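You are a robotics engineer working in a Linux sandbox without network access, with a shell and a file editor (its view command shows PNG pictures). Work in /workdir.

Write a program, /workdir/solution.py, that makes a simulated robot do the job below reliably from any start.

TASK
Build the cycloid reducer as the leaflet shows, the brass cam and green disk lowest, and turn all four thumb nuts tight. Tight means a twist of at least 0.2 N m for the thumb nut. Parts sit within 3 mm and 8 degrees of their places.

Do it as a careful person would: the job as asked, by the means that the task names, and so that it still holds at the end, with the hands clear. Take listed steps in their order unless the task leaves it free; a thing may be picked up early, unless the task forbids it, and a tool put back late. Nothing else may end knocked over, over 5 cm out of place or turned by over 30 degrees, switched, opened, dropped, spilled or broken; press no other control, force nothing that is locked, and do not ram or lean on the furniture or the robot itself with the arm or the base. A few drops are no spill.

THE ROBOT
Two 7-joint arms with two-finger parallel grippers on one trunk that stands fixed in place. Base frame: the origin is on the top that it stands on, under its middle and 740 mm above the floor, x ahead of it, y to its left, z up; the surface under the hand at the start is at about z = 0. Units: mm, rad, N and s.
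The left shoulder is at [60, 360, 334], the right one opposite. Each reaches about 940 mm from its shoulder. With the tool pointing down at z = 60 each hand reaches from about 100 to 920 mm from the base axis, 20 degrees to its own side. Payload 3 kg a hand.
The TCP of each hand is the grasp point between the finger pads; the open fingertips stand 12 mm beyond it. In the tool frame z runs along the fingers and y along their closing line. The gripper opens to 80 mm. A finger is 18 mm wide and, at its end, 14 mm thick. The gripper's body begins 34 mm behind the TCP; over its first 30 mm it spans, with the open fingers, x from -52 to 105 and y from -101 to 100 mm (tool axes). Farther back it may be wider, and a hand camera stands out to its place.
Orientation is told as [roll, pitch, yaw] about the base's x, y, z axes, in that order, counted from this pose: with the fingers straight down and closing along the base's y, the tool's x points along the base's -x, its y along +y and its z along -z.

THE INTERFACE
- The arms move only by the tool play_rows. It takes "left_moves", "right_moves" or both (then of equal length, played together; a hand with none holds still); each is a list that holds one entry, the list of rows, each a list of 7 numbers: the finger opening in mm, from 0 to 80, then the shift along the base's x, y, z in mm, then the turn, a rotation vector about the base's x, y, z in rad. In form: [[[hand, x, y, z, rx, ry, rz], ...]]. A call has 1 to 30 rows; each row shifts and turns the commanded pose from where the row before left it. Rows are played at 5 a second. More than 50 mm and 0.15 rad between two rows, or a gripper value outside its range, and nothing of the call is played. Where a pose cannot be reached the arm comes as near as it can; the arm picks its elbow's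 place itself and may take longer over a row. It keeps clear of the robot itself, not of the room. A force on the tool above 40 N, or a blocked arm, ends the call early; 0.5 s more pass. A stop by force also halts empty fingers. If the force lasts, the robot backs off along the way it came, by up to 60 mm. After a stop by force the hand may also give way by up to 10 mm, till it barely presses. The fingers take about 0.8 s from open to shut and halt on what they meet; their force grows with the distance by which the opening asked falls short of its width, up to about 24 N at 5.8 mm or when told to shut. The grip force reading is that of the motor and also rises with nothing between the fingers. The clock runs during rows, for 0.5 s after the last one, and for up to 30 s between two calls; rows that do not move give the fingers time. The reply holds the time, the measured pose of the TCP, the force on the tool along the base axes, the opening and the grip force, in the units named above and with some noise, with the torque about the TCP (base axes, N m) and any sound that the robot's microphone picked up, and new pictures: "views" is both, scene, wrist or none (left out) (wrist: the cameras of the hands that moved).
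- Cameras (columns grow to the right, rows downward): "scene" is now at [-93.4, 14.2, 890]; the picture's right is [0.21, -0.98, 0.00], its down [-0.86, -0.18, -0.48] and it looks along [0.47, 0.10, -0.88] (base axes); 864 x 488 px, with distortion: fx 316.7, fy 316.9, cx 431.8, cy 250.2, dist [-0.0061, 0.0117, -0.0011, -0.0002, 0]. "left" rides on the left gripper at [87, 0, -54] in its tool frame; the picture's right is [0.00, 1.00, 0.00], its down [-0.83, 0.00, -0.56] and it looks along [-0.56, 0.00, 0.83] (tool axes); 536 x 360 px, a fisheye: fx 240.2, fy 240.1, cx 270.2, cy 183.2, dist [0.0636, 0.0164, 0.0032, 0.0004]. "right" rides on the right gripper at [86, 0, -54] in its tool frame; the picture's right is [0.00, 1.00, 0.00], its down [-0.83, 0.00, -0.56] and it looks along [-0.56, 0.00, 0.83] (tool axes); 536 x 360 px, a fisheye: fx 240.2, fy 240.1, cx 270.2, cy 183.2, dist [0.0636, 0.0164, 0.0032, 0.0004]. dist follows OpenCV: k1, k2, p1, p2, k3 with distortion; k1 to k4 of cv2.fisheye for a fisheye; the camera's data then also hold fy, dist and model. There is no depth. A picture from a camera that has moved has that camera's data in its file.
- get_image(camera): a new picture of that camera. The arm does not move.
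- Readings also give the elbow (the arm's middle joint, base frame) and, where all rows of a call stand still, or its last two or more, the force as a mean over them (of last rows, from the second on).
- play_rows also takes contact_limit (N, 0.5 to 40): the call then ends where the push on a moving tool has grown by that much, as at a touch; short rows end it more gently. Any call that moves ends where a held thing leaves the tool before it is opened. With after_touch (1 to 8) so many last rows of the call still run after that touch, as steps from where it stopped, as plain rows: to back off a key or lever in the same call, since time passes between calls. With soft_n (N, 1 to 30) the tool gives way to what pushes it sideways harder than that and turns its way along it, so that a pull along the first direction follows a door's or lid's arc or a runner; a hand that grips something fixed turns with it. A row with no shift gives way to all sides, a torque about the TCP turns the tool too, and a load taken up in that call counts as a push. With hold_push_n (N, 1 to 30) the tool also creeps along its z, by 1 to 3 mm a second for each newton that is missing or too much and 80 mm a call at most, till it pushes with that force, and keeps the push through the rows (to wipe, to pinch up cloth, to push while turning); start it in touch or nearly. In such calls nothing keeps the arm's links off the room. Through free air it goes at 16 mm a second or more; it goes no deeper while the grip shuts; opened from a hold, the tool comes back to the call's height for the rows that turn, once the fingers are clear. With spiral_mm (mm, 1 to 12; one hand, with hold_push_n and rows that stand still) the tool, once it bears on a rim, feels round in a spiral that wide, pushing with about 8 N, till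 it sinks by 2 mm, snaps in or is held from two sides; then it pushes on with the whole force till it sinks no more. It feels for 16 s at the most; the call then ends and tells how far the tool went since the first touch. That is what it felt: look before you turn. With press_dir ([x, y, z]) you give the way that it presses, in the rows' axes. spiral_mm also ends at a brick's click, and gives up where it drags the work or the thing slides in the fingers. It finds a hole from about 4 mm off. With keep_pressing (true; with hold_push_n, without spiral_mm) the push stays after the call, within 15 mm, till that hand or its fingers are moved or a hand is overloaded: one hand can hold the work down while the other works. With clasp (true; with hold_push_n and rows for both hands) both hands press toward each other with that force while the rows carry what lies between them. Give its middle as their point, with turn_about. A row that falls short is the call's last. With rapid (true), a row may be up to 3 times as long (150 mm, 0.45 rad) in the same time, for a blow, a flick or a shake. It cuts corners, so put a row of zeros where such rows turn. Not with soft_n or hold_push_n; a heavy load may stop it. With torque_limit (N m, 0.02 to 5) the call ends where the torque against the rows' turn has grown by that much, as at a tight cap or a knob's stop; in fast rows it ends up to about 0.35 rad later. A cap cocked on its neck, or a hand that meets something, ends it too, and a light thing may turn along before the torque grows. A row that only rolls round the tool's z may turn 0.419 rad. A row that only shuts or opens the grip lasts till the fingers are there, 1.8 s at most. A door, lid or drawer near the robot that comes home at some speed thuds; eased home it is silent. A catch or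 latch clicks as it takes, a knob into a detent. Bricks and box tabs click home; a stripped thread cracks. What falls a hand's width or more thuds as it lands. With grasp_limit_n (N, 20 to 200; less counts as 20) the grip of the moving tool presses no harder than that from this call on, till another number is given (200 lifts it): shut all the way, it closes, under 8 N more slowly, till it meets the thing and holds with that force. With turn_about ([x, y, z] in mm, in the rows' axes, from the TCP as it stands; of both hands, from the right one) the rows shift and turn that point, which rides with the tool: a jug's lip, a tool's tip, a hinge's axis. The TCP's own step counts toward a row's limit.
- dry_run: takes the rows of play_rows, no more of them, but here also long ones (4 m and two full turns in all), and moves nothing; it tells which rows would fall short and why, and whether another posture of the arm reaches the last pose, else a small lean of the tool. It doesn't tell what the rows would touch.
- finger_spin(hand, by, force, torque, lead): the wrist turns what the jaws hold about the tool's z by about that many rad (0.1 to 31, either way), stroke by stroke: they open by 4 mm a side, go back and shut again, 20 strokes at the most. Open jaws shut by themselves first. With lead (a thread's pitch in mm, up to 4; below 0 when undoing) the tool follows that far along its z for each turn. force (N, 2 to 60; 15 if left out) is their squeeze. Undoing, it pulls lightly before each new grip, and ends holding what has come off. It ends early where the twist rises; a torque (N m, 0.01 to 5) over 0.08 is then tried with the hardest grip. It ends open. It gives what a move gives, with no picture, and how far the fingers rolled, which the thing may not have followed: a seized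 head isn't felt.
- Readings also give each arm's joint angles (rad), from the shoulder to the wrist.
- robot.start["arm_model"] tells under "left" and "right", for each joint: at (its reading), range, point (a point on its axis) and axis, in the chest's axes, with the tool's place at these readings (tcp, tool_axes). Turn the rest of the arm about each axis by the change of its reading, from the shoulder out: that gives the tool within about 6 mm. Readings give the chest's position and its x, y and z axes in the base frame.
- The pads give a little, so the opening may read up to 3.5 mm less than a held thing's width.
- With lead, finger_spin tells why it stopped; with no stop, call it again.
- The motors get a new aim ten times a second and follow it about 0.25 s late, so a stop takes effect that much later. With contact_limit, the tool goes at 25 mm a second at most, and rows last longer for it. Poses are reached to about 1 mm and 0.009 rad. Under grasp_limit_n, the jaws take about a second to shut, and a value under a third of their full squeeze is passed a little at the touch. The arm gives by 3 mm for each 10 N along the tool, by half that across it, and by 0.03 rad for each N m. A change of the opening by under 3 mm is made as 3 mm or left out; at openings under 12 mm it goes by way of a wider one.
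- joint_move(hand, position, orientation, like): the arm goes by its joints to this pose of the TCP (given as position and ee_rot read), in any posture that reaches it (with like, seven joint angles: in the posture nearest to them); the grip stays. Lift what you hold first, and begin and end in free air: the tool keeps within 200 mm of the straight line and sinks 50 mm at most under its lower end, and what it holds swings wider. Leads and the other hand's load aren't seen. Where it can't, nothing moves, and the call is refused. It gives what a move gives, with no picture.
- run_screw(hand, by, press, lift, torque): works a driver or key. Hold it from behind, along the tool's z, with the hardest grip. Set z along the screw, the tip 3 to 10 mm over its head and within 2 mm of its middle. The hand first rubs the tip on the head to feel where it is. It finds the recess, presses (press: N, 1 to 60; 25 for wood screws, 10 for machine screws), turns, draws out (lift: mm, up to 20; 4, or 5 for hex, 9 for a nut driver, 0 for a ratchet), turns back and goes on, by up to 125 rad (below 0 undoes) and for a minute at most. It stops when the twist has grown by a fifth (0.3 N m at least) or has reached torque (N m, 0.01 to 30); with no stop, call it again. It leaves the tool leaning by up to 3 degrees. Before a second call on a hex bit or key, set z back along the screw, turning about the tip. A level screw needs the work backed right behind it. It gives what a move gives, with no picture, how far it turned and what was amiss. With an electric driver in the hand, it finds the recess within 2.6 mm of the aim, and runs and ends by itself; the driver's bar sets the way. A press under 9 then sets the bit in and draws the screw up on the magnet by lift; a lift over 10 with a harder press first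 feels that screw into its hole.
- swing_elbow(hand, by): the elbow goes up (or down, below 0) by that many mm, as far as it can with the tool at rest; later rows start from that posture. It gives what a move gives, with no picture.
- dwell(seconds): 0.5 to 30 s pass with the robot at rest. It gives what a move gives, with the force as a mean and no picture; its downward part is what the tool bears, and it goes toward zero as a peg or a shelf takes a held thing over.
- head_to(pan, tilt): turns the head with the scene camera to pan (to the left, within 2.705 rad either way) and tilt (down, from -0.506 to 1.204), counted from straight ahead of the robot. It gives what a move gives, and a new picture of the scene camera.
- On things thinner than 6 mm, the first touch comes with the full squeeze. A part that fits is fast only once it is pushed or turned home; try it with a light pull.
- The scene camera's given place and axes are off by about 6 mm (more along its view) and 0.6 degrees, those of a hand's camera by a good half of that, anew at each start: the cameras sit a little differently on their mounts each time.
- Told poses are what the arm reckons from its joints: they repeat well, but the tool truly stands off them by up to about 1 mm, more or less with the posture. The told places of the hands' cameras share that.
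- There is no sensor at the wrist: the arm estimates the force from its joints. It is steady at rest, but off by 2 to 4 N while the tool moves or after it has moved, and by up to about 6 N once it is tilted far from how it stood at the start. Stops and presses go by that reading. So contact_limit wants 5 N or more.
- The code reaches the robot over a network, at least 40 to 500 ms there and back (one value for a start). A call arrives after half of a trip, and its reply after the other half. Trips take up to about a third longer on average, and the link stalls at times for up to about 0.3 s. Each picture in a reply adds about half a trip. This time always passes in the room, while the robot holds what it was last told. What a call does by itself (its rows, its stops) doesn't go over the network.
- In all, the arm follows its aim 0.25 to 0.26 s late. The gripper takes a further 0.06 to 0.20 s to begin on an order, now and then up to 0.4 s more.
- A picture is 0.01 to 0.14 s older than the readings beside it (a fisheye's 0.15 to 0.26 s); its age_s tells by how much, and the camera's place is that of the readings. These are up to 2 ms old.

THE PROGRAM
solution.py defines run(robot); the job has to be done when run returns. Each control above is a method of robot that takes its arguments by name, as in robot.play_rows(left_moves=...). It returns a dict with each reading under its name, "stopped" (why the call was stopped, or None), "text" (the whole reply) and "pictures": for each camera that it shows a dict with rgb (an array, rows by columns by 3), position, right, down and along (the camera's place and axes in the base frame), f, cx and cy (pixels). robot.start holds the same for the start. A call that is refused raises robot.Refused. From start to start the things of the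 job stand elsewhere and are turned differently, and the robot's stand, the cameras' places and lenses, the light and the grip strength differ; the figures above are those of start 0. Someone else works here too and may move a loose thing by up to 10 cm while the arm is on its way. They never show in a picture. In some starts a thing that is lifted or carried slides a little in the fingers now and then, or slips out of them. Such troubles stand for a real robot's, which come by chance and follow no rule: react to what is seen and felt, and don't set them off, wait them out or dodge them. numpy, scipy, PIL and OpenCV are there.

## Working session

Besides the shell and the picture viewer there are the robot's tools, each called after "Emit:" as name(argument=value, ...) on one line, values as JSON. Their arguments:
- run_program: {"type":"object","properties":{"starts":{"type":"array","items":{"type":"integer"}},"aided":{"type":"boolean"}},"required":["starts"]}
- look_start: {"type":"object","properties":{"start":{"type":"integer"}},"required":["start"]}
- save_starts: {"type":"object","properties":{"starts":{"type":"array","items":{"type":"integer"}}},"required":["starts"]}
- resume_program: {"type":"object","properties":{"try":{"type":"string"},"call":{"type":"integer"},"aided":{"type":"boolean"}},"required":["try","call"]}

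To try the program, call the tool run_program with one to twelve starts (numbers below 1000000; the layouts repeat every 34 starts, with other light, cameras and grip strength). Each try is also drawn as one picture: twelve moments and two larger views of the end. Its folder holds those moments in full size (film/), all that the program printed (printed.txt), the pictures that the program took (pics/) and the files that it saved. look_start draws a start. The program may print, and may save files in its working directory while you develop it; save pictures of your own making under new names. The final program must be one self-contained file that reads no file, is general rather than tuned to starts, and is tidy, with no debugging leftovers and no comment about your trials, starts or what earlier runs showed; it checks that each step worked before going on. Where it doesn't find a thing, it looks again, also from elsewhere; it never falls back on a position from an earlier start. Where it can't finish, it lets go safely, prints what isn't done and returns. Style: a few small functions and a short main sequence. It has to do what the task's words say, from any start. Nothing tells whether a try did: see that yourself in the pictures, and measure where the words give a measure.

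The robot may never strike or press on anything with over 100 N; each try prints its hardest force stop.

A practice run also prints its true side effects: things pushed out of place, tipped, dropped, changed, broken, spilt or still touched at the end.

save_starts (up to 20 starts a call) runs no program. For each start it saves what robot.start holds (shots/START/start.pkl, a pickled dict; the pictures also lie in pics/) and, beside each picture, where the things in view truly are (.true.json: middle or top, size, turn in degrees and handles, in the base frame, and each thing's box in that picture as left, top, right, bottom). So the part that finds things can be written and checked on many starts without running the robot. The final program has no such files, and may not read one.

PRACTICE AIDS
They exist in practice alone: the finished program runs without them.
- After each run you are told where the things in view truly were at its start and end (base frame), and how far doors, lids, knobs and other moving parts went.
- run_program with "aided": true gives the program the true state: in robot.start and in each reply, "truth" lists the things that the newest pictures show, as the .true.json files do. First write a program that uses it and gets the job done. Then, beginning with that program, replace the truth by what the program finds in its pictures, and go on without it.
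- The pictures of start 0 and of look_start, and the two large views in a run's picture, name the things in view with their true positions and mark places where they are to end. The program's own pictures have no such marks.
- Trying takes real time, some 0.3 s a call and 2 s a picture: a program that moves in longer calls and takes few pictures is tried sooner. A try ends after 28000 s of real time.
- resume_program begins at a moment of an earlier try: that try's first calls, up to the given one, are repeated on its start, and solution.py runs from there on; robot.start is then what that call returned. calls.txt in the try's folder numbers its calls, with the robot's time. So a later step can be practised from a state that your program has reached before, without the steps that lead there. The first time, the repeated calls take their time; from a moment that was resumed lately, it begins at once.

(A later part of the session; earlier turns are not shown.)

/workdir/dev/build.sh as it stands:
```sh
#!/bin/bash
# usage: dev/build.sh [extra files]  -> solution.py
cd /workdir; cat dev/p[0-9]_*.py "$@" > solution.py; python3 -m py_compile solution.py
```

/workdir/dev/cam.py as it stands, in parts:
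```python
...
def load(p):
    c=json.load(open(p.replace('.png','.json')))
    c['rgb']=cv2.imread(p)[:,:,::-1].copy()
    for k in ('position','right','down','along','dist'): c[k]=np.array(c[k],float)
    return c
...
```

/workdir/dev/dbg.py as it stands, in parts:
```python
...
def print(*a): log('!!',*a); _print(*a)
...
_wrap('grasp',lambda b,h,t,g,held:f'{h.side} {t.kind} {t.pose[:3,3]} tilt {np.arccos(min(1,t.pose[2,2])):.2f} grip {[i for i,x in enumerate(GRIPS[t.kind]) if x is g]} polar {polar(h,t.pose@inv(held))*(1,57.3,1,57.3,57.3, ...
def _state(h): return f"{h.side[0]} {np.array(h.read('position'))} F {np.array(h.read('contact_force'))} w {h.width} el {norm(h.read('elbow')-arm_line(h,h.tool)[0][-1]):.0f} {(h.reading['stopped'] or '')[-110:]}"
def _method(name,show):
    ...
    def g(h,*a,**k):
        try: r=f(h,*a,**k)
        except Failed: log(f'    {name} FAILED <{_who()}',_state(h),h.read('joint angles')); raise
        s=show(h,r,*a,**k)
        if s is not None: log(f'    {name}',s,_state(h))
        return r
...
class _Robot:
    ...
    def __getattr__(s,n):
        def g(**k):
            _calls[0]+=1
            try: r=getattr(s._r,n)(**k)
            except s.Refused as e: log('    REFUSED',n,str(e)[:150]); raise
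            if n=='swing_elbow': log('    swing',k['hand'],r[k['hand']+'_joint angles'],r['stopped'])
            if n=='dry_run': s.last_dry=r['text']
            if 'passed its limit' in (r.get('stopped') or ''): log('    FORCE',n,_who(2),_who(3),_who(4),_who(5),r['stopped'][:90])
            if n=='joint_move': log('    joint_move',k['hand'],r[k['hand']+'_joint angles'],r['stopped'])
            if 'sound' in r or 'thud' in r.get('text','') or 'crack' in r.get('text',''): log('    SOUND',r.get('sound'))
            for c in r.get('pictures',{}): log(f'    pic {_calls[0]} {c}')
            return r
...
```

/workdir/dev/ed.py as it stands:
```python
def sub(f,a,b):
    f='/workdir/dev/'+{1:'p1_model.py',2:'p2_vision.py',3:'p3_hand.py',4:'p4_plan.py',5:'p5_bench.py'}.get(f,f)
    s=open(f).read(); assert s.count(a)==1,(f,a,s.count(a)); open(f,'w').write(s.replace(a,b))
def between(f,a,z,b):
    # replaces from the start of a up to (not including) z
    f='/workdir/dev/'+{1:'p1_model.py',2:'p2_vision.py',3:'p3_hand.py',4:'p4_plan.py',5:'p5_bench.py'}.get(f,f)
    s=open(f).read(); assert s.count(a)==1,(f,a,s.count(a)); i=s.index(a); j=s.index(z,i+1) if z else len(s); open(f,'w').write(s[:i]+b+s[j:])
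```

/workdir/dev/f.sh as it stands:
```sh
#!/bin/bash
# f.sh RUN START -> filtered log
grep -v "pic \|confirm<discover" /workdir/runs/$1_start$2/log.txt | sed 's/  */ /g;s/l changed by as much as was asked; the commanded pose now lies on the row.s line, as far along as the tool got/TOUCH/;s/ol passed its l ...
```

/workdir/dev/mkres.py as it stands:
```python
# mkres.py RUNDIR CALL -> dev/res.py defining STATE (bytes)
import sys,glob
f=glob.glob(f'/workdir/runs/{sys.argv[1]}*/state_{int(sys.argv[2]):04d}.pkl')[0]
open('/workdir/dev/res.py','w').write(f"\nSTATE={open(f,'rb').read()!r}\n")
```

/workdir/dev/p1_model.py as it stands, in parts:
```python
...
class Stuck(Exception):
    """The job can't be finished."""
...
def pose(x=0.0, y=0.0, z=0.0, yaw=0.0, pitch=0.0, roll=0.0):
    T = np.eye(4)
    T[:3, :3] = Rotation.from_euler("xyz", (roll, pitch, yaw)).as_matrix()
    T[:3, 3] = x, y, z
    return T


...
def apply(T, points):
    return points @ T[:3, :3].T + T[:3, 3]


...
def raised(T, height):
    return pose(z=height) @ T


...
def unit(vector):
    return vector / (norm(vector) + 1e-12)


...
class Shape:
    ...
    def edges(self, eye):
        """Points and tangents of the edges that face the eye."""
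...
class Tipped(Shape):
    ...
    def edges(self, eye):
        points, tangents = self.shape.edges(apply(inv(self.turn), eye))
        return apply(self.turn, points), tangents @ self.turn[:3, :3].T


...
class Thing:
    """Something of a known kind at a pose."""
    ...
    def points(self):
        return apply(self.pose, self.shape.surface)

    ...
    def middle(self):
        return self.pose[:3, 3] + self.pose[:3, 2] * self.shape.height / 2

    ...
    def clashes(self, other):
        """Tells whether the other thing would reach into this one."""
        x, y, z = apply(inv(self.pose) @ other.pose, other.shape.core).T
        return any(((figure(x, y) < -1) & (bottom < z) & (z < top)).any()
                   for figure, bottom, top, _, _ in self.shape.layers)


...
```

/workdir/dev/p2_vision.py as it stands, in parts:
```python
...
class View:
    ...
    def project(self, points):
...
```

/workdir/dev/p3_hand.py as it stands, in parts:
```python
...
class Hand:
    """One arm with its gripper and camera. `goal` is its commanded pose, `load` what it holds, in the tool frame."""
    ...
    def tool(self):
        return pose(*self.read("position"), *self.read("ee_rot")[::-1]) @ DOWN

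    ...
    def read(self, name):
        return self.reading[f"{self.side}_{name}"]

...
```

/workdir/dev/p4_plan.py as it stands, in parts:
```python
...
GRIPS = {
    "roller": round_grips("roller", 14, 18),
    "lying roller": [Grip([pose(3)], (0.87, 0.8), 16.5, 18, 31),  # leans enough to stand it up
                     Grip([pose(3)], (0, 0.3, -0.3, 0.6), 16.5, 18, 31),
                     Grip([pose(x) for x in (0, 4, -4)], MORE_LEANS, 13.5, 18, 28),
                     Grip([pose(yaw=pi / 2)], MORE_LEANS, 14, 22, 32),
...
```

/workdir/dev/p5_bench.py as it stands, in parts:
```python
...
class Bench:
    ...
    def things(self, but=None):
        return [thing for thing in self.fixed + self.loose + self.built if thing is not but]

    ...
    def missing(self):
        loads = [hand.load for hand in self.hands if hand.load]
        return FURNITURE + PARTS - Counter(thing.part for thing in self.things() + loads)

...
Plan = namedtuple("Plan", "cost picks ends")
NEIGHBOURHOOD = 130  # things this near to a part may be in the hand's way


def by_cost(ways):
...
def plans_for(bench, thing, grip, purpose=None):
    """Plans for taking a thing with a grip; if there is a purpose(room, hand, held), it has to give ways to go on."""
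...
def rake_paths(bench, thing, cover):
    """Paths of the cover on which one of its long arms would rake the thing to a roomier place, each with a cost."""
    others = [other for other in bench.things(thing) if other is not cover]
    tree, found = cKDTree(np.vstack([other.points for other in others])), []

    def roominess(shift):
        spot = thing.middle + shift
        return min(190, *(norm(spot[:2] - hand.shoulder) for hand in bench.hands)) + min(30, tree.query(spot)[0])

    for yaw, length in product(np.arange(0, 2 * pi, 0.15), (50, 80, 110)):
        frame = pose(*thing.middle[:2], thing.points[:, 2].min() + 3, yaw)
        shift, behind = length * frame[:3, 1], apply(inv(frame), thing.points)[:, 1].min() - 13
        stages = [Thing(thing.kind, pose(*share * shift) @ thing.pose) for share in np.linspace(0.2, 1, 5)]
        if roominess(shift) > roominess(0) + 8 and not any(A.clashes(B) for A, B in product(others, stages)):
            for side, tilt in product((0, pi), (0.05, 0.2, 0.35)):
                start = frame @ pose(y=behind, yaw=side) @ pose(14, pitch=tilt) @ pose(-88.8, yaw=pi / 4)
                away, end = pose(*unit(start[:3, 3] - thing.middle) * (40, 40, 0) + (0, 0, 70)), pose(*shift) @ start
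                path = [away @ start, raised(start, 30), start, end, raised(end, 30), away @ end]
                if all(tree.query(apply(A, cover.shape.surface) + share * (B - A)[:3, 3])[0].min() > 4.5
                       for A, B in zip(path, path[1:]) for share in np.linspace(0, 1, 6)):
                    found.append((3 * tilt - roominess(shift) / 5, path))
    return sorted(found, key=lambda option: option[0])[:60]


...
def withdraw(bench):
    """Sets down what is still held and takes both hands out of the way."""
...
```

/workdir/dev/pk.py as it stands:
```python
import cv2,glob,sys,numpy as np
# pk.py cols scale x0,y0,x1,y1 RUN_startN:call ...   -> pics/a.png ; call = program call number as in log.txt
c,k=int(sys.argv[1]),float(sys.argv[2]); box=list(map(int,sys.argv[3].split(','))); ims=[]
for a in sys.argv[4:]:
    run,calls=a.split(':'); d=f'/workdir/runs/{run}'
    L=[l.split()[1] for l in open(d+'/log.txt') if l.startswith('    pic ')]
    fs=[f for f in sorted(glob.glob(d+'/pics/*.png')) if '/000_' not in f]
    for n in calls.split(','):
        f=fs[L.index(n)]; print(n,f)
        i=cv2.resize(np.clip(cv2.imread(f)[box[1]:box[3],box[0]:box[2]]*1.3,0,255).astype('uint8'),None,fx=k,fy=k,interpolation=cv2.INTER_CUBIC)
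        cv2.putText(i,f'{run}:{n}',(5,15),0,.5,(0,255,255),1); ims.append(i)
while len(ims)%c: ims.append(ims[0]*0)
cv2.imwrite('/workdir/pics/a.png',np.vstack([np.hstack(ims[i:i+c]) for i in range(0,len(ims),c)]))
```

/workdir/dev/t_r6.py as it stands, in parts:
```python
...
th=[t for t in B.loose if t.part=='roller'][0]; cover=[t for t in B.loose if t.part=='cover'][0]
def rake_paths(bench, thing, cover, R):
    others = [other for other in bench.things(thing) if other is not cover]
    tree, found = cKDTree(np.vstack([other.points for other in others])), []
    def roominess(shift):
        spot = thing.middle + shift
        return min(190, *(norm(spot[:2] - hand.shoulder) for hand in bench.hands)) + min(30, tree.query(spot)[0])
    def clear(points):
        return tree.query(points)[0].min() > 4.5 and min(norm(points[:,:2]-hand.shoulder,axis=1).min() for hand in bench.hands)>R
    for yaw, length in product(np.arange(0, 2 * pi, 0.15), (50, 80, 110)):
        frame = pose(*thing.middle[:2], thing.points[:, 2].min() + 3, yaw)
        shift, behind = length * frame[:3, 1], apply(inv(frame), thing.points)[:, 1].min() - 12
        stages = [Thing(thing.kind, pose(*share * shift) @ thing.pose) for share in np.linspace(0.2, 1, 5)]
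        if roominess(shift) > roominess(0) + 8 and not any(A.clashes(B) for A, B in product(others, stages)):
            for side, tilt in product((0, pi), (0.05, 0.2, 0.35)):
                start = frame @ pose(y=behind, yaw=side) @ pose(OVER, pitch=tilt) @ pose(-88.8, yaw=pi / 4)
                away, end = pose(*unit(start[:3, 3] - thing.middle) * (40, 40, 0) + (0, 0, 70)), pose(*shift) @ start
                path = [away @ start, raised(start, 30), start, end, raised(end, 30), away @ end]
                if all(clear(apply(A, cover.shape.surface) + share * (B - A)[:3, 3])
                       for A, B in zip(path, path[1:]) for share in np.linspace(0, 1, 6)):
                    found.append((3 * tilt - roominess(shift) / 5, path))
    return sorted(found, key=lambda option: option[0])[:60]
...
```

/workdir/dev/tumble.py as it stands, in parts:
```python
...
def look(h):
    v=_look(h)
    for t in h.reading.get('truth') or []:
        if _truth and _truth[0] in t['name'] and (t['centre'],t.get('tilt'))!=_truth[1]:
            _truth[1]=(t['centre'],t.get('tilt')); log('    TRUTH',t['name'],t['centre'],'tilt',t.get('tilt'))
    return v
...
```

```bash
cd /workdir; sed -i 's/np.arange(0, 2 \* pi, 0.15), (50, 80, 110))/np.arange(0, 2 * pi, 0.075), (35, 50, 80, 110))/; s/^for OVER,R in .*/for OVER,R in ((9,94),(6,95)):/; s/(0.05, 0.2, 0.35)/(0.05, 0.15, 0.25, 0.35)/' dev/t_r6.py; time python3 dev/t_r6.py | sed 's/np.float64//g'; grep -n "pic 4[5-9]" runs/051_start104/log.txt | head
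```

```text
9 94 10 [((-36.6), 69, 50, 0.25, 95), ((-36.3), 69, 50, 0.35, 94), ((-36.2), 74, 50, 0.25, 96), ((-34.2), 69, 35, 0.25, 95), ((-33.9), 69, 35, 0.35, 94), ((-33.8), 74, 35, 0.25, 96), ((-33.5), 74, 35, 0.35, 95), ((-33.5), 78, 35, 0.25, 97), ((-33.2), 78, 35, 0.35, 97), ((-33.1), 82, 35, 0.25, 99)]
  left 34.6 [(32.9, 82, 35, [271.0, -388.0, 47.0], 99), (40.0, 78, 35, [265.0, -395.0, 47.0], 97)]
  left 35.5 [(33.8, 82, 35, [271.0, -388.0, 47.0], 99), (41.0, 78, 35, [265.0, -395.0, 47.0], 97)]
6 95 15 [((-37.0), 65, 50, 0.25, 96), ((-36.7), 65, 50, 0.35, 95), ((-36.6), 69, 50, 0.25, 97), ((-36.3), 69, 50, 0.35, 97), ((-36.2), 74, 50, 0.25, 99), ((-34.5), 65, 35, 0.25, 96), ((-34.2), 65, 35, 0.35, 95), ((-34.2), 69, 35, 0.25, 97), ((-33.9), 69, 35, 0.35, 97), ((-33.8), 74, 35, 0.25, 99), ((-33.5), 74, 35, 0.35, 98), ((-33.5), 78, 35, 0.25, 100), ((-33.2), 78, 35, 0.35, 100), ((-33.1), 82, 35, 0.25, 102), ((-32.8), 82, 35, 0.35, 101)]
  left 32.4 [(30.8, 82, 35, [274.0, -388.0, 47.0], 102), (34.8, 78, 35, [268.0, -396.0, 47.0], 100), (37.1, 74, 50, [262.0, -403.0, 47.0], 99)]
  left 33.4 [(31.6, 82, 35, [274.0, -388.0, 47.0], 102), (35.7, 78, 35, [268.0, -396.0, 47.0], 100), (38.2, 74, 50, [262.0, -403.0, 47.0], 99)]
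18:    pic 45 right
20:    pic 49 right
430:    pic 481 left
433:    pic 489 left
435:    pic 491 left
441:    pic 497 left
real	0m27.654s
user	0m27.745s
sys	0m0.105s
```

```bash
cd /workdir; python3 dev/pk.py 2 1.6 0,0,536,360 051_start104:481,497; ls runs/051_start104/film
```

```text
481 /workdir/runs/051_start104/pics/241_right.png
497 /workdir/runs/051_start104/pics/259_right.png
00_0s.png
01_48s.png
02_131s.png
03_242s.png
04_376s.png
05_738s.png
06_918s.png
07_1299s.png
08_1603s.png
09_1981s.png
10_2711s.png
11_2953s.png
```

View /workdir/pics/a.png

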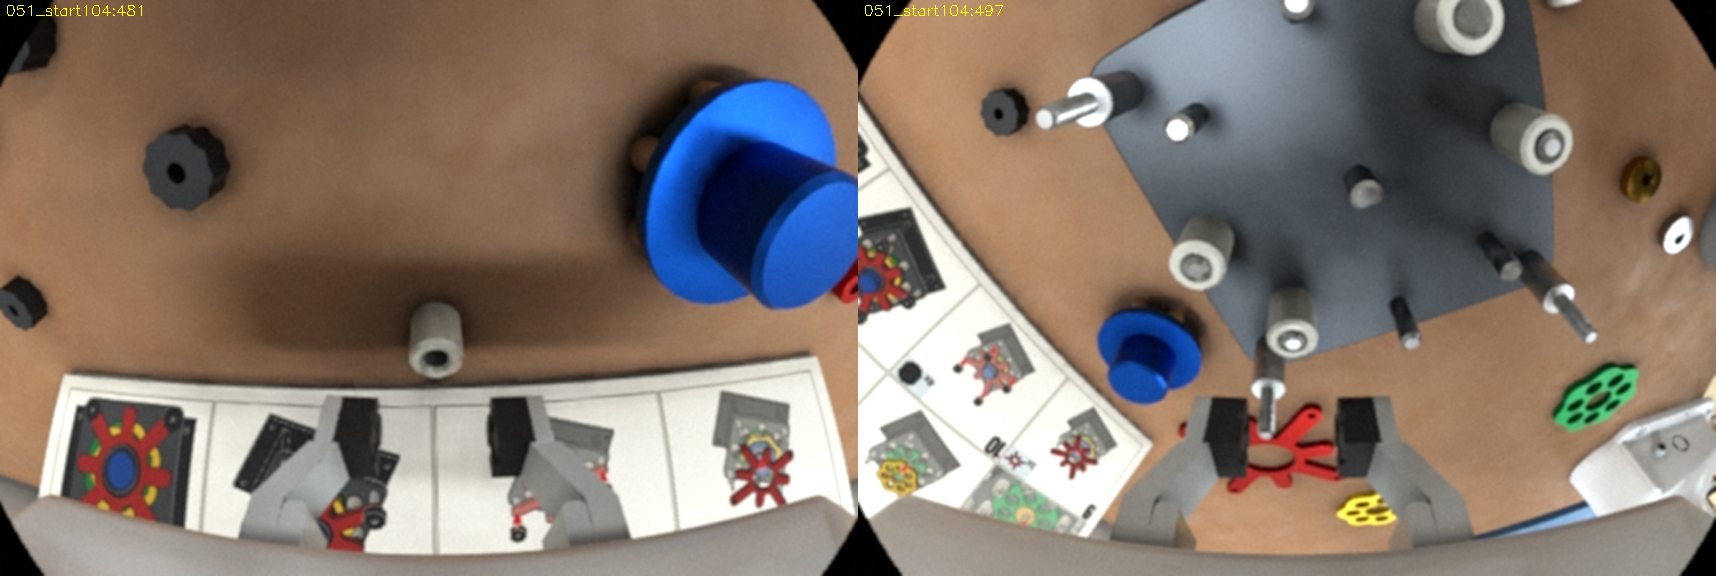

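```bash
cd /workdir; python3 dev/mkres.py 051_start104 454; cat > dev/x.py <<'E'

# ---- rake diagnostics
main=_resume
_old_paths=rake_paths; _goes=[0]
def _new_paths(bench, thing, cover):
    others = [other for other in bench.things(thing) if other is not cover]
    tree, found = cKDTree(np.vstack([other.points for other in others])), []
    def roominess(shift):
        spot = thing.middle + shift
        return min(190, *(norm(spot[:2] - hand.shoulder) for hand in bench.hands)) + min(30, tree.query(spot)[0])
    def clear(points):
        return tree.query(points)[0].min() > 4.5 and min(norm(points[:,:2]-hand.shoulder,axis=1).min() for hand in bench.hands)>95
    for yaw, length in product(np.arange(0, 2 * pi, 0.075), (35, 50, 80, 110)):
        frame = pose(*thing.middle[:2], thing.points[:, 2].min() + 3, yaw)
        shift, behind = length * frame[:3, 1], apply(inv(frame), thing.points)[:, 1].min() - 12
        stages = [Thing(thing.kind, pose(*share * shift) @ thing.pose) for share in np.linspace(0.2, 1, 5)]
        if roominess(shift) > roominess(0) + 8 and not any(A.clashes(B) for A, B in product(others, stages)):
            for side, tilt in product((0, pi), (0.05, 0.15, 0.25, 0.35)):
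                start = frame @ pose(y=behind, yaw=side) @ pose(6, pitch=tilt) @ pose(-88.8, yaw=pi / 4)
                away, end = pose(*unit(start[:3, 3] - thing.middle) * (40, 40, 0) + (0, 0, 70)), pose(*shift) @ start
                path = [away @ start, raised(start, 30), start, end, raised(end, 30), away @ end]
                if all(clear(apply(A, cover.shape.surface) + share * (B - A)[:3, 3])
                       for A, B in zip(path, path[1:]) for share in np.linspace(0, 1, 6)):
                    found.append((3 * tilt - roominess(shift) / 5, path))
    return sorted(found, key=lambda option: option[0])[:60]
def rake_paths(*a):
    _goes[0]+=1
    if _goes[0]>2: raise Stuck('enough')
    return (_old_paths if _goes[0]==1 else _new_paths)(*a)
_feel=Hand.feel_to
def _feel_to(h,goal,pace,force):
    r=_feel(h,goal,pace,force)
    if force==20:
        P=apply(h.tool@h.load.pose,h.load.shape.surface); d=norm(P[:,:2]-(60,-360),axis=1)
        _print('rake',r,h.tool[:3,3],h.read('contact_force'),h.read('moment'),h.read('joint angles'),h.read('elbow'),'nearest',P[d.argmin()],d.min(),h.reading['text'][-300:])
        v=h.look(); cv2.imwrite(f'rake_{_calls[0]}_hand.png',overlay_(v,h))
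        if not r:
            p=h.robot.head_to(pan=-0.9,tilt=1.0)['pictures']['scene']['rgb']; cv2.imwrite(f'rake_{_calls[0]}_scene.png',p[:,:,::-1])
    return r
def overlay_(v,h):
    im=np.clip((v.tones**2-8)*1.3,0,255).astype('uint8')[:,:,::-1].copy()
    P,_=v.edges(h.load.shape,h.tool@h.load.pose,[])
    for u in v.project(apply(h.tool@h.load.pose,P)): cv2.circle(im,tuple(np.round(u).astype(int)),0,(255,255,0),-1)
    return im
Hand.feel_to=_feel_to
_inst=install
def install(b,p):
    if len(b.built)>=8: raise Stuck('enough')
    return _inst(b,p)
E
dev/build.sh dev/dbg.py dev/res.py dev/x.py
```

```text
(no output)
```

Emit:
resume_program(try="051_start104", call=454)

```text
start 104: the program ran to its end; ended at 2061 s after 323 calls; force stops 0; side effects: none; picture: runs/052_start104/film.png
truly, at the start (base frame, mm): ring roller middle [206.0, -112.0, 11.0], turned -51.0 degrees; ring roller middle [515.0, -252.0, 11.0], turned 6.0 degrees; ring roller middle [398.0, -613.0, 11.0], turned 72.0 degrees; ring roller middle [198.0, -550.0, 11.0], turned 176.0 degrees; ring roller middle [475.0, -179.0, 11.0], turned 150.0 degrees; ring roller middle [258.0, -282.0, 11.0], turned 90.0 degrees; ring roller middle [159.0, -195.0, 11.0], turned -61.0 degrees; ring roller middle [169.0, -318.0, 11.0], turned -133.0 degrees; brass cam middle [126.0, -65.0, 5.0], turned 53.0 degrees; lobed disk middle [134.0, 167.0, 4.0], turned 136.0 degrees; lobed disk middle [393.0, 271.0, 4.0], turned 37.0 degrees; output flange middle [472.0, -68.0, 25.0], turned 50.0 degrees; ball bearing middle [429.0, -361.0, 6.0], turned 6.0 degrees; spider cover middle [461.0, 102.0, 4.0], turned -96.0 degrees; thumb nut middle [412.0, -298.0, 6.0], turned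 14.0 degrees; thumb nut middle [467.0, -241.0, 6.0], turned -102.0 degrees
truly, at the end (base frame, mm): ring roller middle [270.0, -110.0, 89.0], turned 20.0 degrees; ring roller middle [350.0, -110.0, 89.0], turned 75.0 degrees; ring roller middle [310.0, -94.0, 89.0], turned 162.0 degrees; ring roller middle [310.0, -206.0, 89.0], turned -94.0 degrees; ring roller middle [254.0, -150.0, 89.0], turned 162.0 degrees; ring roller middle [270.0, -189.0, 89.0], turned -126.0 degrees; ring roller middle [366.0, -150.0, 89.0], turned -141.0 degrees; ring roller middle [167.0, -324.0, 12.0], turned -134.0 degrees; brass cam middle [126.0, -65.0, 5.0], turned 53.0 degrees; lobed disk middle [134.0, 167.0, 4.0], turned 136.0 degrees; steel cam middle [84.0, -11.0, 5.0], turned 99.0 degrees; lobed disk middle [393.0, 271.0, 4.0], turned 37.0 degrees; output flange middle [472.0, -68.0, 25.0], turned 50.0 degrees; ball bearing middle [429.0, -361.0, 6.0], turned 6.0 degrees; spider cover middle [214.0, -389.0, 22.0], turned -91.0 degrees; thumb nut middle [412.0, -298.0, 6.0], turned 14.0 degrees
rake False [ 270.1 -376.5   77. ] [8.9, -1.8, 1.7] [0.34, -0.53, -0.32] [0.988, 1.058, 0.361, 1.171, 0.087, 0.944, 1.129] [207.9, 83.1, 422.0] nearest [ 151.2 -330.2   42.9] 95.96293623262075 ght_joint angles: [0.007, -0.33, -0.005, 1.836, -0.002, 1.642, -0.005]
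right_elbow: [36.0, -360.9, 659.9]
left joints allow a turn about the tool's z of: [5.236, -1.047]
chest position: [-0.2, 0.0, 334.0]
chest axes: [[1.0, 0.0, 0.0], [0.0, 1.0, 0.0], [0.0, 0.0, 1.0]]
head pan, tilt: [-0.113, 1.157]
rake True [ 260.6 -375.5   73.3] [8.7, 0.8, 2.1] [0.22, -0.7, -0.26] [0.995, 1.047, 0.361, 1.203, 0.087, 0.922, 1.14] [205.8, 82.0, 425.1] nearest [ 141.8 -329.2   38.9] 87.42239274733706 ght_joint angles: [0.007, -0.33, -0.005, 1.836, -0.002, 1.642, -0.005]
right_elbow: [36.0, -360.9, 659.9]
left joints allow a turn about the tool's z of: [5.236, -1.047]
chest position: [-0.2, 0.0, 334.0]
chest axes: [[1.0, 0.0, 0.0], [0.0, 1.0, 0.0], [0.0, 0.0, 1.0]]
head pan, tilt: [-0.901, 0.998]
Trying again: the part slipped out of the fingers.
Trying again: the roller cannot be reached from here.
Not done: the roller cannot be reached. Still to fit: roller, brass cam, green disk, steel cam, yellow disk, flange, bearing, cover, nut, nut, nut, nut. No nut is tight yet.
calls 323 cpu 450
```

```bash
cd /workdir; ls runs/052_start104/*.png; python3 - <<'E'
import cv2,glob,numpy as np
fs=sorted(glob.glob('/workdir/runs/052_start104/rake_*.png'))
ims=[cv2.resize(cv2.imread(f),(900,560),interpolation=cv2.INTER_CUBIC) for f in fs[:4]]
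while len(ims)<4: ims.append(np.zeros_like(ims[0]))
cv2.imwrite('/workdir/pics/a.png',np.vstack([np.hstack(ims[:2]),np.hstack(ims[2:])])); print(fs)
E
dev/f.sh 052 104 | grep -v "reaches NO choose\|joint_move" | head -50 | cut -c1-200
```

```text
runs/052_start104/film.png
runs/052_start104/rake_49_hand.png
runs/052_start104/rake_50_scene.png
runs/052_start104/rake_52_hand.png
['/workdir/runs/052_start104/rake_49_hand.png', '/workdir/runs/052_start104/rake_50_scene.png', '/workdir/runs/052_start104/rake_52_hand.png']
 > install ROLLER call 1
 > grasp left cover [ 461.4 102.3 0. ] tilt 0.00 grip [0] polar [525.7 -30.1 16.6 68.7 -11.5 26.2] call 33
 feel_to [ 0.7 0. -0.1 0.1 -0.1 -0.3] l [ 526.8 94.7 48.5] F [-0.2 -0.9 1.7] w 24.2 el 29 
 fit confirm<close_in cover 0.97 [-0.5 0.1 0. 0. -0.1 -0. ] at [ 460.7 102. 0. ]
 fit confirm<close_in cover 0.95 [ 0.1 -0. -0. 0. -0.1 -0. ] at [ 460.8 102. 0. ]
 feel_to [ 0.5 0.5 -0.1 0.1 -0. -0.2] l [ 514.4 96.5 26.6] F [ 0.2 -1.4 2.6] w 24.2 el 30 
 feel_to [ 0.5 0.5 0.1 0.1 -0. -0.2] l [ 514.4 96.5 16.8] F [-0.3 -0.4 1.3] w 24.2 el 31 
 grip l [ 514.4 96.5 16.8] F [-0.5 -0.3 1.9] w 17.4 el 31 
 fit inspect cover 0.98 [-0.1 0.5 -0.5 0.2 -0.3 0.1] at [39.2 -0.2 40.9]
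 feel_to [ 8.4 0.2 2.3 -0.1 -0.3 0. ] l [ 270.1 -376.5 77. ] F [ 8.9 -1.8 1.7] w 17.6 el 36 
 feel_to [-1.1 1.2 -1.4 0. -0.4 0. ] l [ 260.6 -375.5 73.3] F [ 8.7 0.8 2.1] w 17.4 el 37 
 feel_to FAILED <_feel_to l [ 254.3 -377.3 42.7] F [-1.4 -1.1 2.5] w 0.0 el 36 stopped in row 5 (left hand): the held thing left the tool; the commanded pose is now the measured one [1.007, 
!! Trying again: the part slipped out of the fingers.
 > install ROLLER call 53
 reaches NO travel [ 102.9 -150.3 181.7] fall short: row 17 (row 17: the arm would meet the other arm; short by 26.0 mm and 0.105 rad; no clear posture reaches t l [ 499.5 360.5 558.3] F [-1
 reaches NO travel [ 100.4 180.1 169.3] fall short: row 18, 19 (row 18: the arm would meet the other arm; short by 39.0 mm and 0.14 rad; no clear posture reache r [ 499.8 -360.2 559.9] F [-0
 reaches NO travel [ 30. 177.4 182.9] fall short: row 18, 19, 20, 21 (row 18: the arm would meet the other arm; short by 11.0 mm and 0.017 rad; no clear postu r [ 499.8 -360.2 559.9] F [-0.9
!! Trying again: the roller cannot be reached from here.
 > install ROLLER call 296
!! Not done: the roller cannot be reached. Still to fit: roller, brass cam, green disk, steel cam, yellow disk, flange, bearing, cover, nut, nut, nut, nut. No nut is tight yet.
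```

View /workdir/pics/a.png

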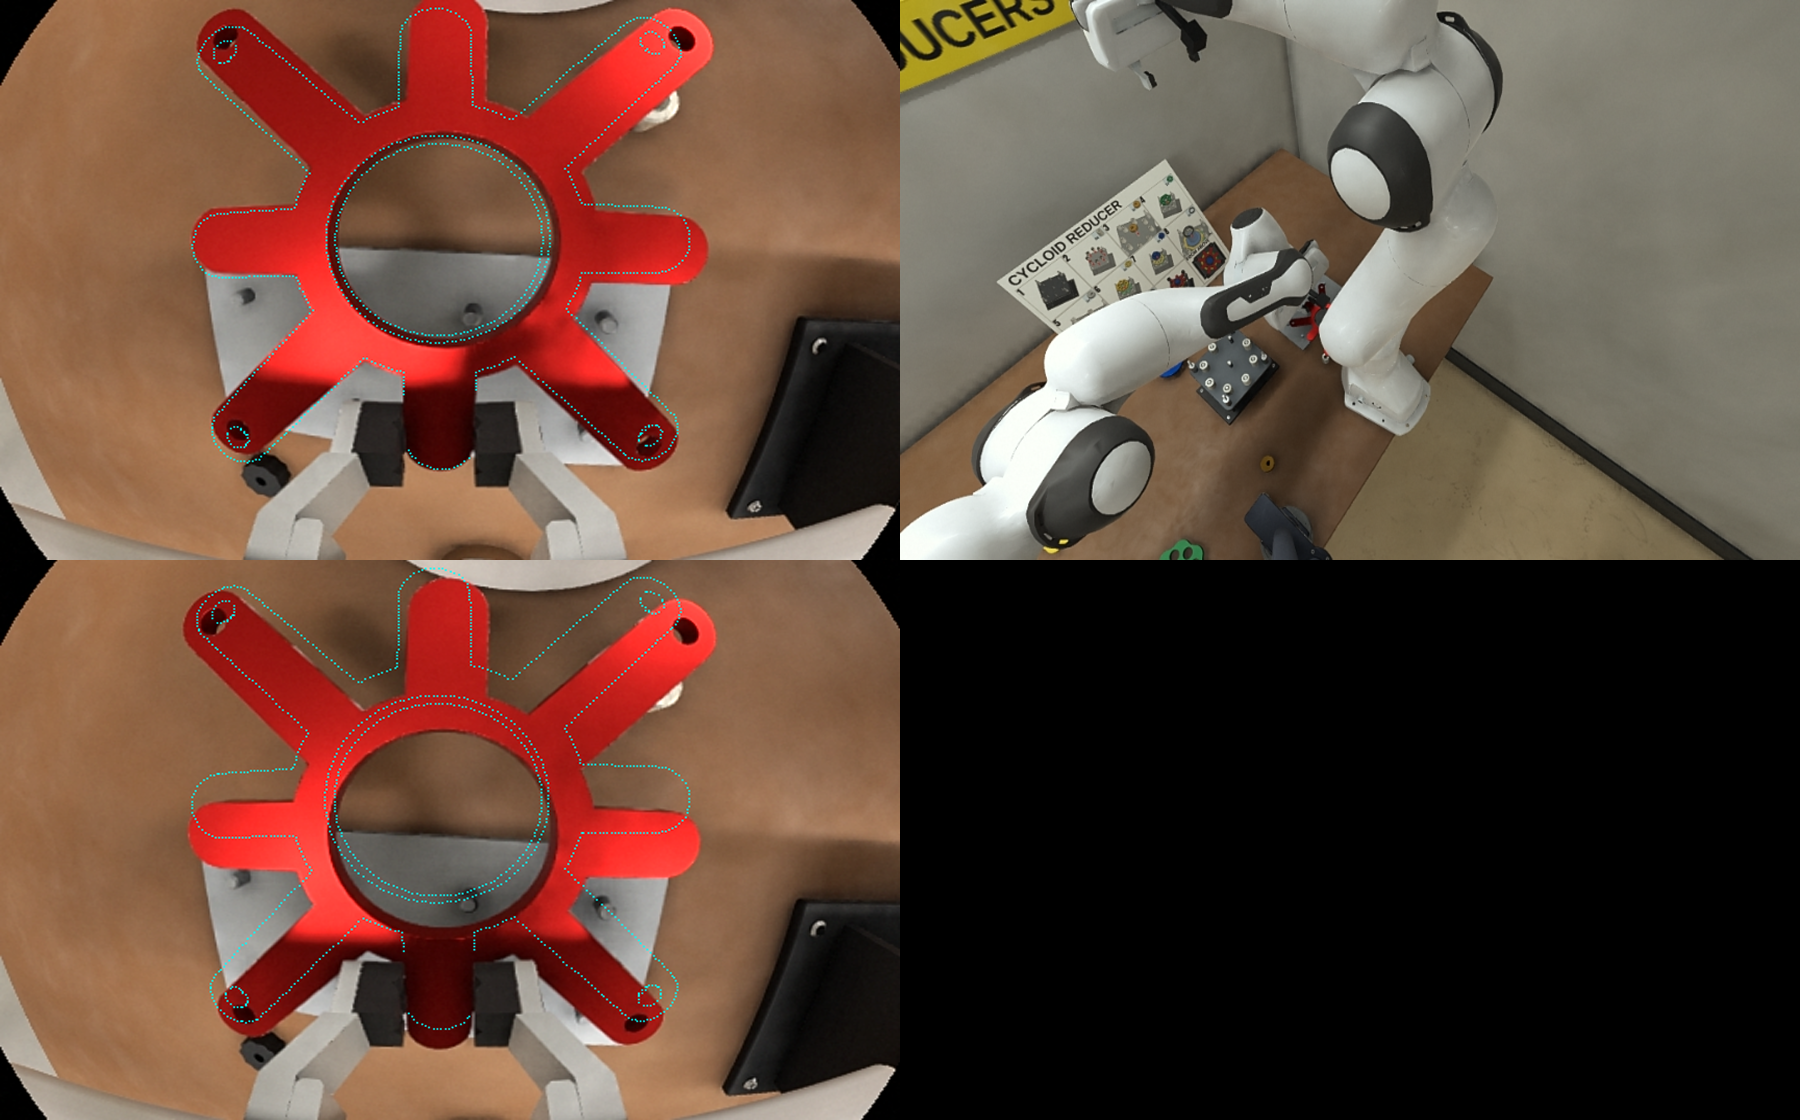

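```bash
cd /workdir; sed -i 's/^for OVER,R in .*/for OVER,R in ((6,101),(3,101)):/; s/(0.05, 0.15, 0.25, 0.35)/(0.05, 0.13, 0.21, 0.29)/; s/(35, 50, 80, 110)/(25, 35, 50, 80)/' dev/t_r6.py; cat >> dev/t_r6.py <<'E'
for yaw,L in ((82,25),(82,35),(78,35),(90,35),(74,50)):
    t=Thing('roller',pose(L*cos(np.radians(yaw)),L*sin(np.radians(yaw)))@th.pose); B.loose=[x for x in B.loose if x.part!='roller']+[t]
    print(yaw,L,t.pose[:2,3],[[(p.picks[0].hand.side,round(p.cost)) for p in plans_for(B,t,g)[:3]] for g in GRIPS['roller']])
E
time python3 dev/t_r6.py | sed 's/np.float64//g'
```

```text
6 101 8 [((-33.2), 82, 35, 0.21, 102), ((-33.0), 82, 35, 0.29, 101), ((-31.9), 82, 25, 0.21, 102), ((-31.7), 82, 25, 0.29, 101), ((-31.6), 87, 25, 0.21, 103), ((-31.4), 87, 25, 0.29, 103), ((-31.4), 90, 25, 0.21, 105), ((-31.1), 90, 25, 0.29, 104)]
  left 22.0 [(20.4, 90, 25, [284.0, -374.0, 43.0], 105), (23.0, 87, 25, [281.0, -381.0, 43.0], 103), (24.0, 82, 35, [276.0, -389.0, 43.0], 102)]
  left 22.8 [(21.0, 90, 25, [284.0, -374.0, 43.0], 105), (23.7, 87, 25, [281.0, -381.0, 43.0], 103), (24.9, 82, 35, [276.0, -389.0, 43.0], 102)]
  left 43.3 [(39.3, 82, 35, [203.0, -378.0, 29.0], 102), (42.3, 82, 25, [203.0, -378.0, 29.0], 102), (44.1, 87, 25, [208.0, -376.0, 29.0], 103)]
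3 101 18 [((-36.3), 74, 50, 0.21, 102), ((-36.1), 74, 50, 0.29, 101), ((-34.0), 74, 35, 0.21, 102), ((-33.7), 74, 35, 0.29, 101), ((-33.6), 78, 35, 0.21, 103), ((-33.4), 78, 35, 0.29, 103), ((-33.2), 82, 35, 0.21, 105), ((-33.0), 82, 35, 0.29, 104), ((-32.5), 74, 25, 0.21, 102), ((-32.2), 74, 25, 0.29, 101), ((-32.2), 78, 25, 0.21, 103), ((-32.0), 78, 25, 0.29, 103), ((-31.9), 82, 25, 0.21, 105), ((-31.7), 82, 25, 0.29, 104), ((-31.6), 87, 25, 0.21, 106), ((-31.4), 87, 25, 0.29, 106), ((-31.4), 90, 25, 0.21, 108), ((-31.1), 90, 25, 0.29, 107)]
  left 19.9 [(18.3, 90, 25, [287.0, -374.0, 43.0], 108), (20.9, 87, 25, [284.0, -381.0, 43.0], 106), (22.0, 82, 35, [279.0, -389.0, 43.0], 105)]
  left 20.6 [(18.9, 90, 25, [287.0, -374.0, 43.0], 108), (21.7, 87, 25, [284.0, -381.0, 43.0], 106), (22.9, 82, 35, [279.0, -389.0, 43.0], 105)]
  left 39.3 [(35.2, 82, 35, [206.0, -379.0, 29.0], 105), (36.5, 74, 50, [196.0, -384.0, 29.0], 102), (37.4, 78, 35, [201.0, -381.0, 29.0], 103)]
  left 50.0 [(46.0, 82, 35, [278.0, -388.0, 44.0], 105), (48.6, 82, 25, [278.0, -388.0, 44.0], 105)]
82 25 [ 173.26 -290.74] [[('left', 9)], [('left', 5), ('left', 5), ('left', 5)], [('left', 5), ('left', 5), ('left', 5)], [('left', 5), ('left', 5), ('left', 5)], []]
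82 35 [ 174.65 -280.84] [[('left', 9), ('left', 17), ('left', 21)], [('left', 5), ('left', 5), ('left', 5)], [('left', 5), ('left', 5), ('left', 5)], [('left', 5), ('left', 5), ('left', 5)], []]
78 35 [ 177.05 -281.27] [[('left', 8), ('left', 16), ('left', 19)], [('left', 5), ('left', 5), ('left', 5)], [('left', 5), ('left', 5), ('left', 5)], [('left', 5), ('left', 5), ('left', 5)], []]
90 35 [ 169.78 -280.5 ] [[('left', 9)], [('left', 5), ('left', 5), ('left', 6)], [('left', 5), ('left', 5), ('left', 5)], [('left', 5), ('left', 5), ('left', 6)], []]
74 50 [ 183.56 -267.44] [[('left', 6), ('left', 13), ('left', 15)], [('left', 5), ('left', 5), ('left', 5)], [('left', 5), ('left', 5), ('left', 5)], [('left', 5), ('left', 5), ('left', 5)], []]
real	3m47.453s
user	3m47.176s
sys	0m0.141s
```

```bash
cd /workdir; mkdir -p dev/old/v8; cp dev/p[0-9]_*.py dev/old/v8/; python3 - <<'E'
exec(open('/workdir/dev/ed.py').read())
sub(5,'''    for yaw, length in product(np.arange(0, 2 * pi, 0.15), (50, 80, 110)):
''','''    def clear(points):
        return tree.query(points)[0].min() > 4.5 and all(
            norm(points[:, :2] - hand.shoulder, axis=1).min() > FOOT_RADIUS for hand in bench.hands)

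    for yaw, length in product(np.arange(0, 2 * pi, 0.075), (35, 50, 80, 110)):
''')
sub(5,'[:, 1].min() - 13','[:, 1].min() - 12')
sub(5,'pose(14, pitch=tilt)','pose(5, pitch=tilt)')
sub(5,'all(tree.query(apply(A, cover.shape.surface) + share * (B - A)[:3, 3])[0].min() > 4.5','all(clear(apply(A, cover.shape.surface) + share * (B - A)[:3, 3])')
sub(5,'''NEIGHBOURHOOD = 130  # things this near to a part may be in the hand's way
''','''NEIGHBOURHOOD = 130  # things this near to a part may be in the hand's way
FOOT_RADIUS = 101  # a held part keeps this far from the axis of an arm's foot
''')
s=open('/workdir/dev/x.py').read()
a=s.index('_old_paths='); b=s.index('_feel=Hand')
s=s[:a]+s[b:]
s=s.replace("    if len(b.built)>=8: raise Stuck('enough')","    if len(b.built)>=8 or _calls[0]>135 or (b.missing()['cover']): raise Stuck('enough')").replace(",h.reading['text'][-300:]","").replace("if not r:","if False:")
s+="\ndef withdraw(b): pass\n"
open('/workdir/dev/x.py','w').write(s)
E
dev/build.sh dev/dbg.py dev/res.py dev/x.py; cat dev/x.py
```

```text
# ---- rake diagnostics
main=_resume
_feel=Hand.feel_to
def _feel_to(h,goal,pace,force):
    r=_feel(h,goal,pace,force)
    if force==20:
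        P=apply(h.tool@h.load.pose,h.load.shape.surface); d=norm(P[:,:2]-(60,-360),axis=1)
        _print('rake',r,h.tool[:3,3],h.read('contact_force'),h.read('moment'),h.read('joint angles'),h.read('elbow'),'nearest',P[d.argmin()],d.min())
        v=h.look(); cv2.imwrite(f'rake_{_calls[0]}_hand.png',overlay_(v,h))
        if False:
            p=h.robot.head_to(pan=-0.9,tilt=1.0)['pictures']['scene']['rgb']; cv2.imwrite(f'rake_{_calls[0]}_scene.png',p[:,:,::-1])
    return r
def overlay_(v,h):
    im=np.clip((v.tones**2-8)*1.3,0,255).astype('uint8')[:,:,::-1].copy()
    P,_=v.edges(h.load.shape,h.tool@h.load.pose,[])
    for u in v.project(apply(h.tool@h.load.pose,P)): cv2.circle(im,tuple(np.round(u).astype(int)),0,(255,255,0),-1)
    return im
Hand.feel_to=_feel_to
_inst=install
def install(b,p):
    if len(b.built)>=8 or _calls[0]>135 or (b.missing()['cover']): raise Stuck('enough')
    return _inst(b,p)

def withdraw(b): pass
```

Emit:
resume_program(try="051_start104", call=454)

```text
start 104: the program ran to its end; ended at 1160 s after 58 calls; force stops 0; side effects: none; picture: runs/053_start104/film.png
truly, at the start (base frame, mm): ring roller middle [206.0, -112.0, 11.0], turned -51.0 degrees; ring roller middle [515.0, -252.0, 11.0], turned 6.0 degrees; ring roller middle [398.0, -613.0, 11.0], turned 72.0 degrees; ring roller middle [198.0, -550.0, 11.0], turned 176.0 degrees; ring roller middle [475.0, -179.0, 11.0], turned 150.0 degrees; ring roller middle [258.0, -282.0, 11.0], turned 90.0 degrees; ring roller middle [159.0, -195.0, 11.0], turned -61.0 degrees; ring roller middle [169.0, -318.0, 11.0], turned -133.0 degrees; brass cam middle [126.0, -65.0, 5.0], turned 53.0 degrees; lobed disk middle [134.0, 167.0, 4.0], turned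 136.0 degrees; lobed disk middle [393.0, 271.0, 4.0], turned 37.0 degrees; output flange middle [472.0, -68.0, 25.0], turned 50.0 degrees; ball bearing middle [429.0, -361.0, 6.0], turned 6.0 degrees; spider cover middle [461.0, 102.0, 4.0], turned -96.0 degrees; thumb nut middle [412.0, -298.0, 6.0], turned 14.0 degrees; thumb nut middle [467.0, -241.0, 6.0], turned -102.0 degrees
truly, at the end (base frame, mm): ring roller middle [270.0, -110.0, 89.0], turned 20.0 degrees; ring roller middle [350.0, -110.0, 89.0], turned 75.0 degrees; ring roller middle [310.0, -94.0, 89.0], turned 162.0 degrees; ring roller middle [310.0, -206.0, 89.0], turned -94.0 degrees; ring roller middle [254.0, -150.0, 89.0], turned 162.0 degrees; ring roller middle [270.0, -189.0, 89.0], turned -126.0 degrees; ring roller middle [366.0, -150.0, 89.0], turned -141.0 degrees; ring roller middle [166.0, -278.0, 11.0], turned -111.0 degrees; brass cam middle [126.0, -65.0, 5.0], turned 53.0 degrees; lobed disk middle [134.0, 167.0, 4.0], turned 136.0 degrees; steel cam middle [84.0, -11.0, 5.0], turned 99.0 degrees; lobed disk middle [393.0, 271.0, 4.0], turned 37.0 degrees; output flange middle [472.0, -68.0, 25.0], turned 50.0 degrees; ball bearing middle [429.0, -361.0, 6.0], turned 6.0 degrees; spider cover middle [321.0, 85.0, 4.0], turned -102.0 degrees; thumb nut middle [412.0, -298.0, 6.0], turned 14.0 degrees
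rake True [ 271.5 -397.    71.8] [-2.0, 0.8, -2.3] [0.06, -0.21, -0.07] [1.18, 1.082, 0.243, 1.087, -0.475, 0.944, 0.562] [162.1, 60.1, 412.1] nearest [ 160.7 -340.4   40.6] 102.5764846507314
rake True [ 271.5 -396.7   41.9] [-2.3, 1.1, -1.1] [0.01, -0.26, -0.02] [1.189, 1.141, 0.232, 1.056, -0.48, 0.915, 0.567] [162.1, 55.0, 392.9] nearest [ 160.7 -340.1   10.7] 102.634138502363
rake True [ 282.1 -348.    42. ] [-2.4, -0.8, -1.2] [0.13, -0.46, -0.13] [1.121, 0.97, 0.222, 1.381, -0.508, 0.764, 0.606] [177.0, 75.9, 446.0] nearest [ 172.  -293.4   10.9] 130.34017967103742
Trying again: the part slipped out of the fingers.
Not done: enough. Still to fit: roller, brass cam, green disk, steel cam, yellow disk, flange, bearing, cover, nut, nut, nut, nut. No nut is tight yet.
calls 58 cpu 55
```

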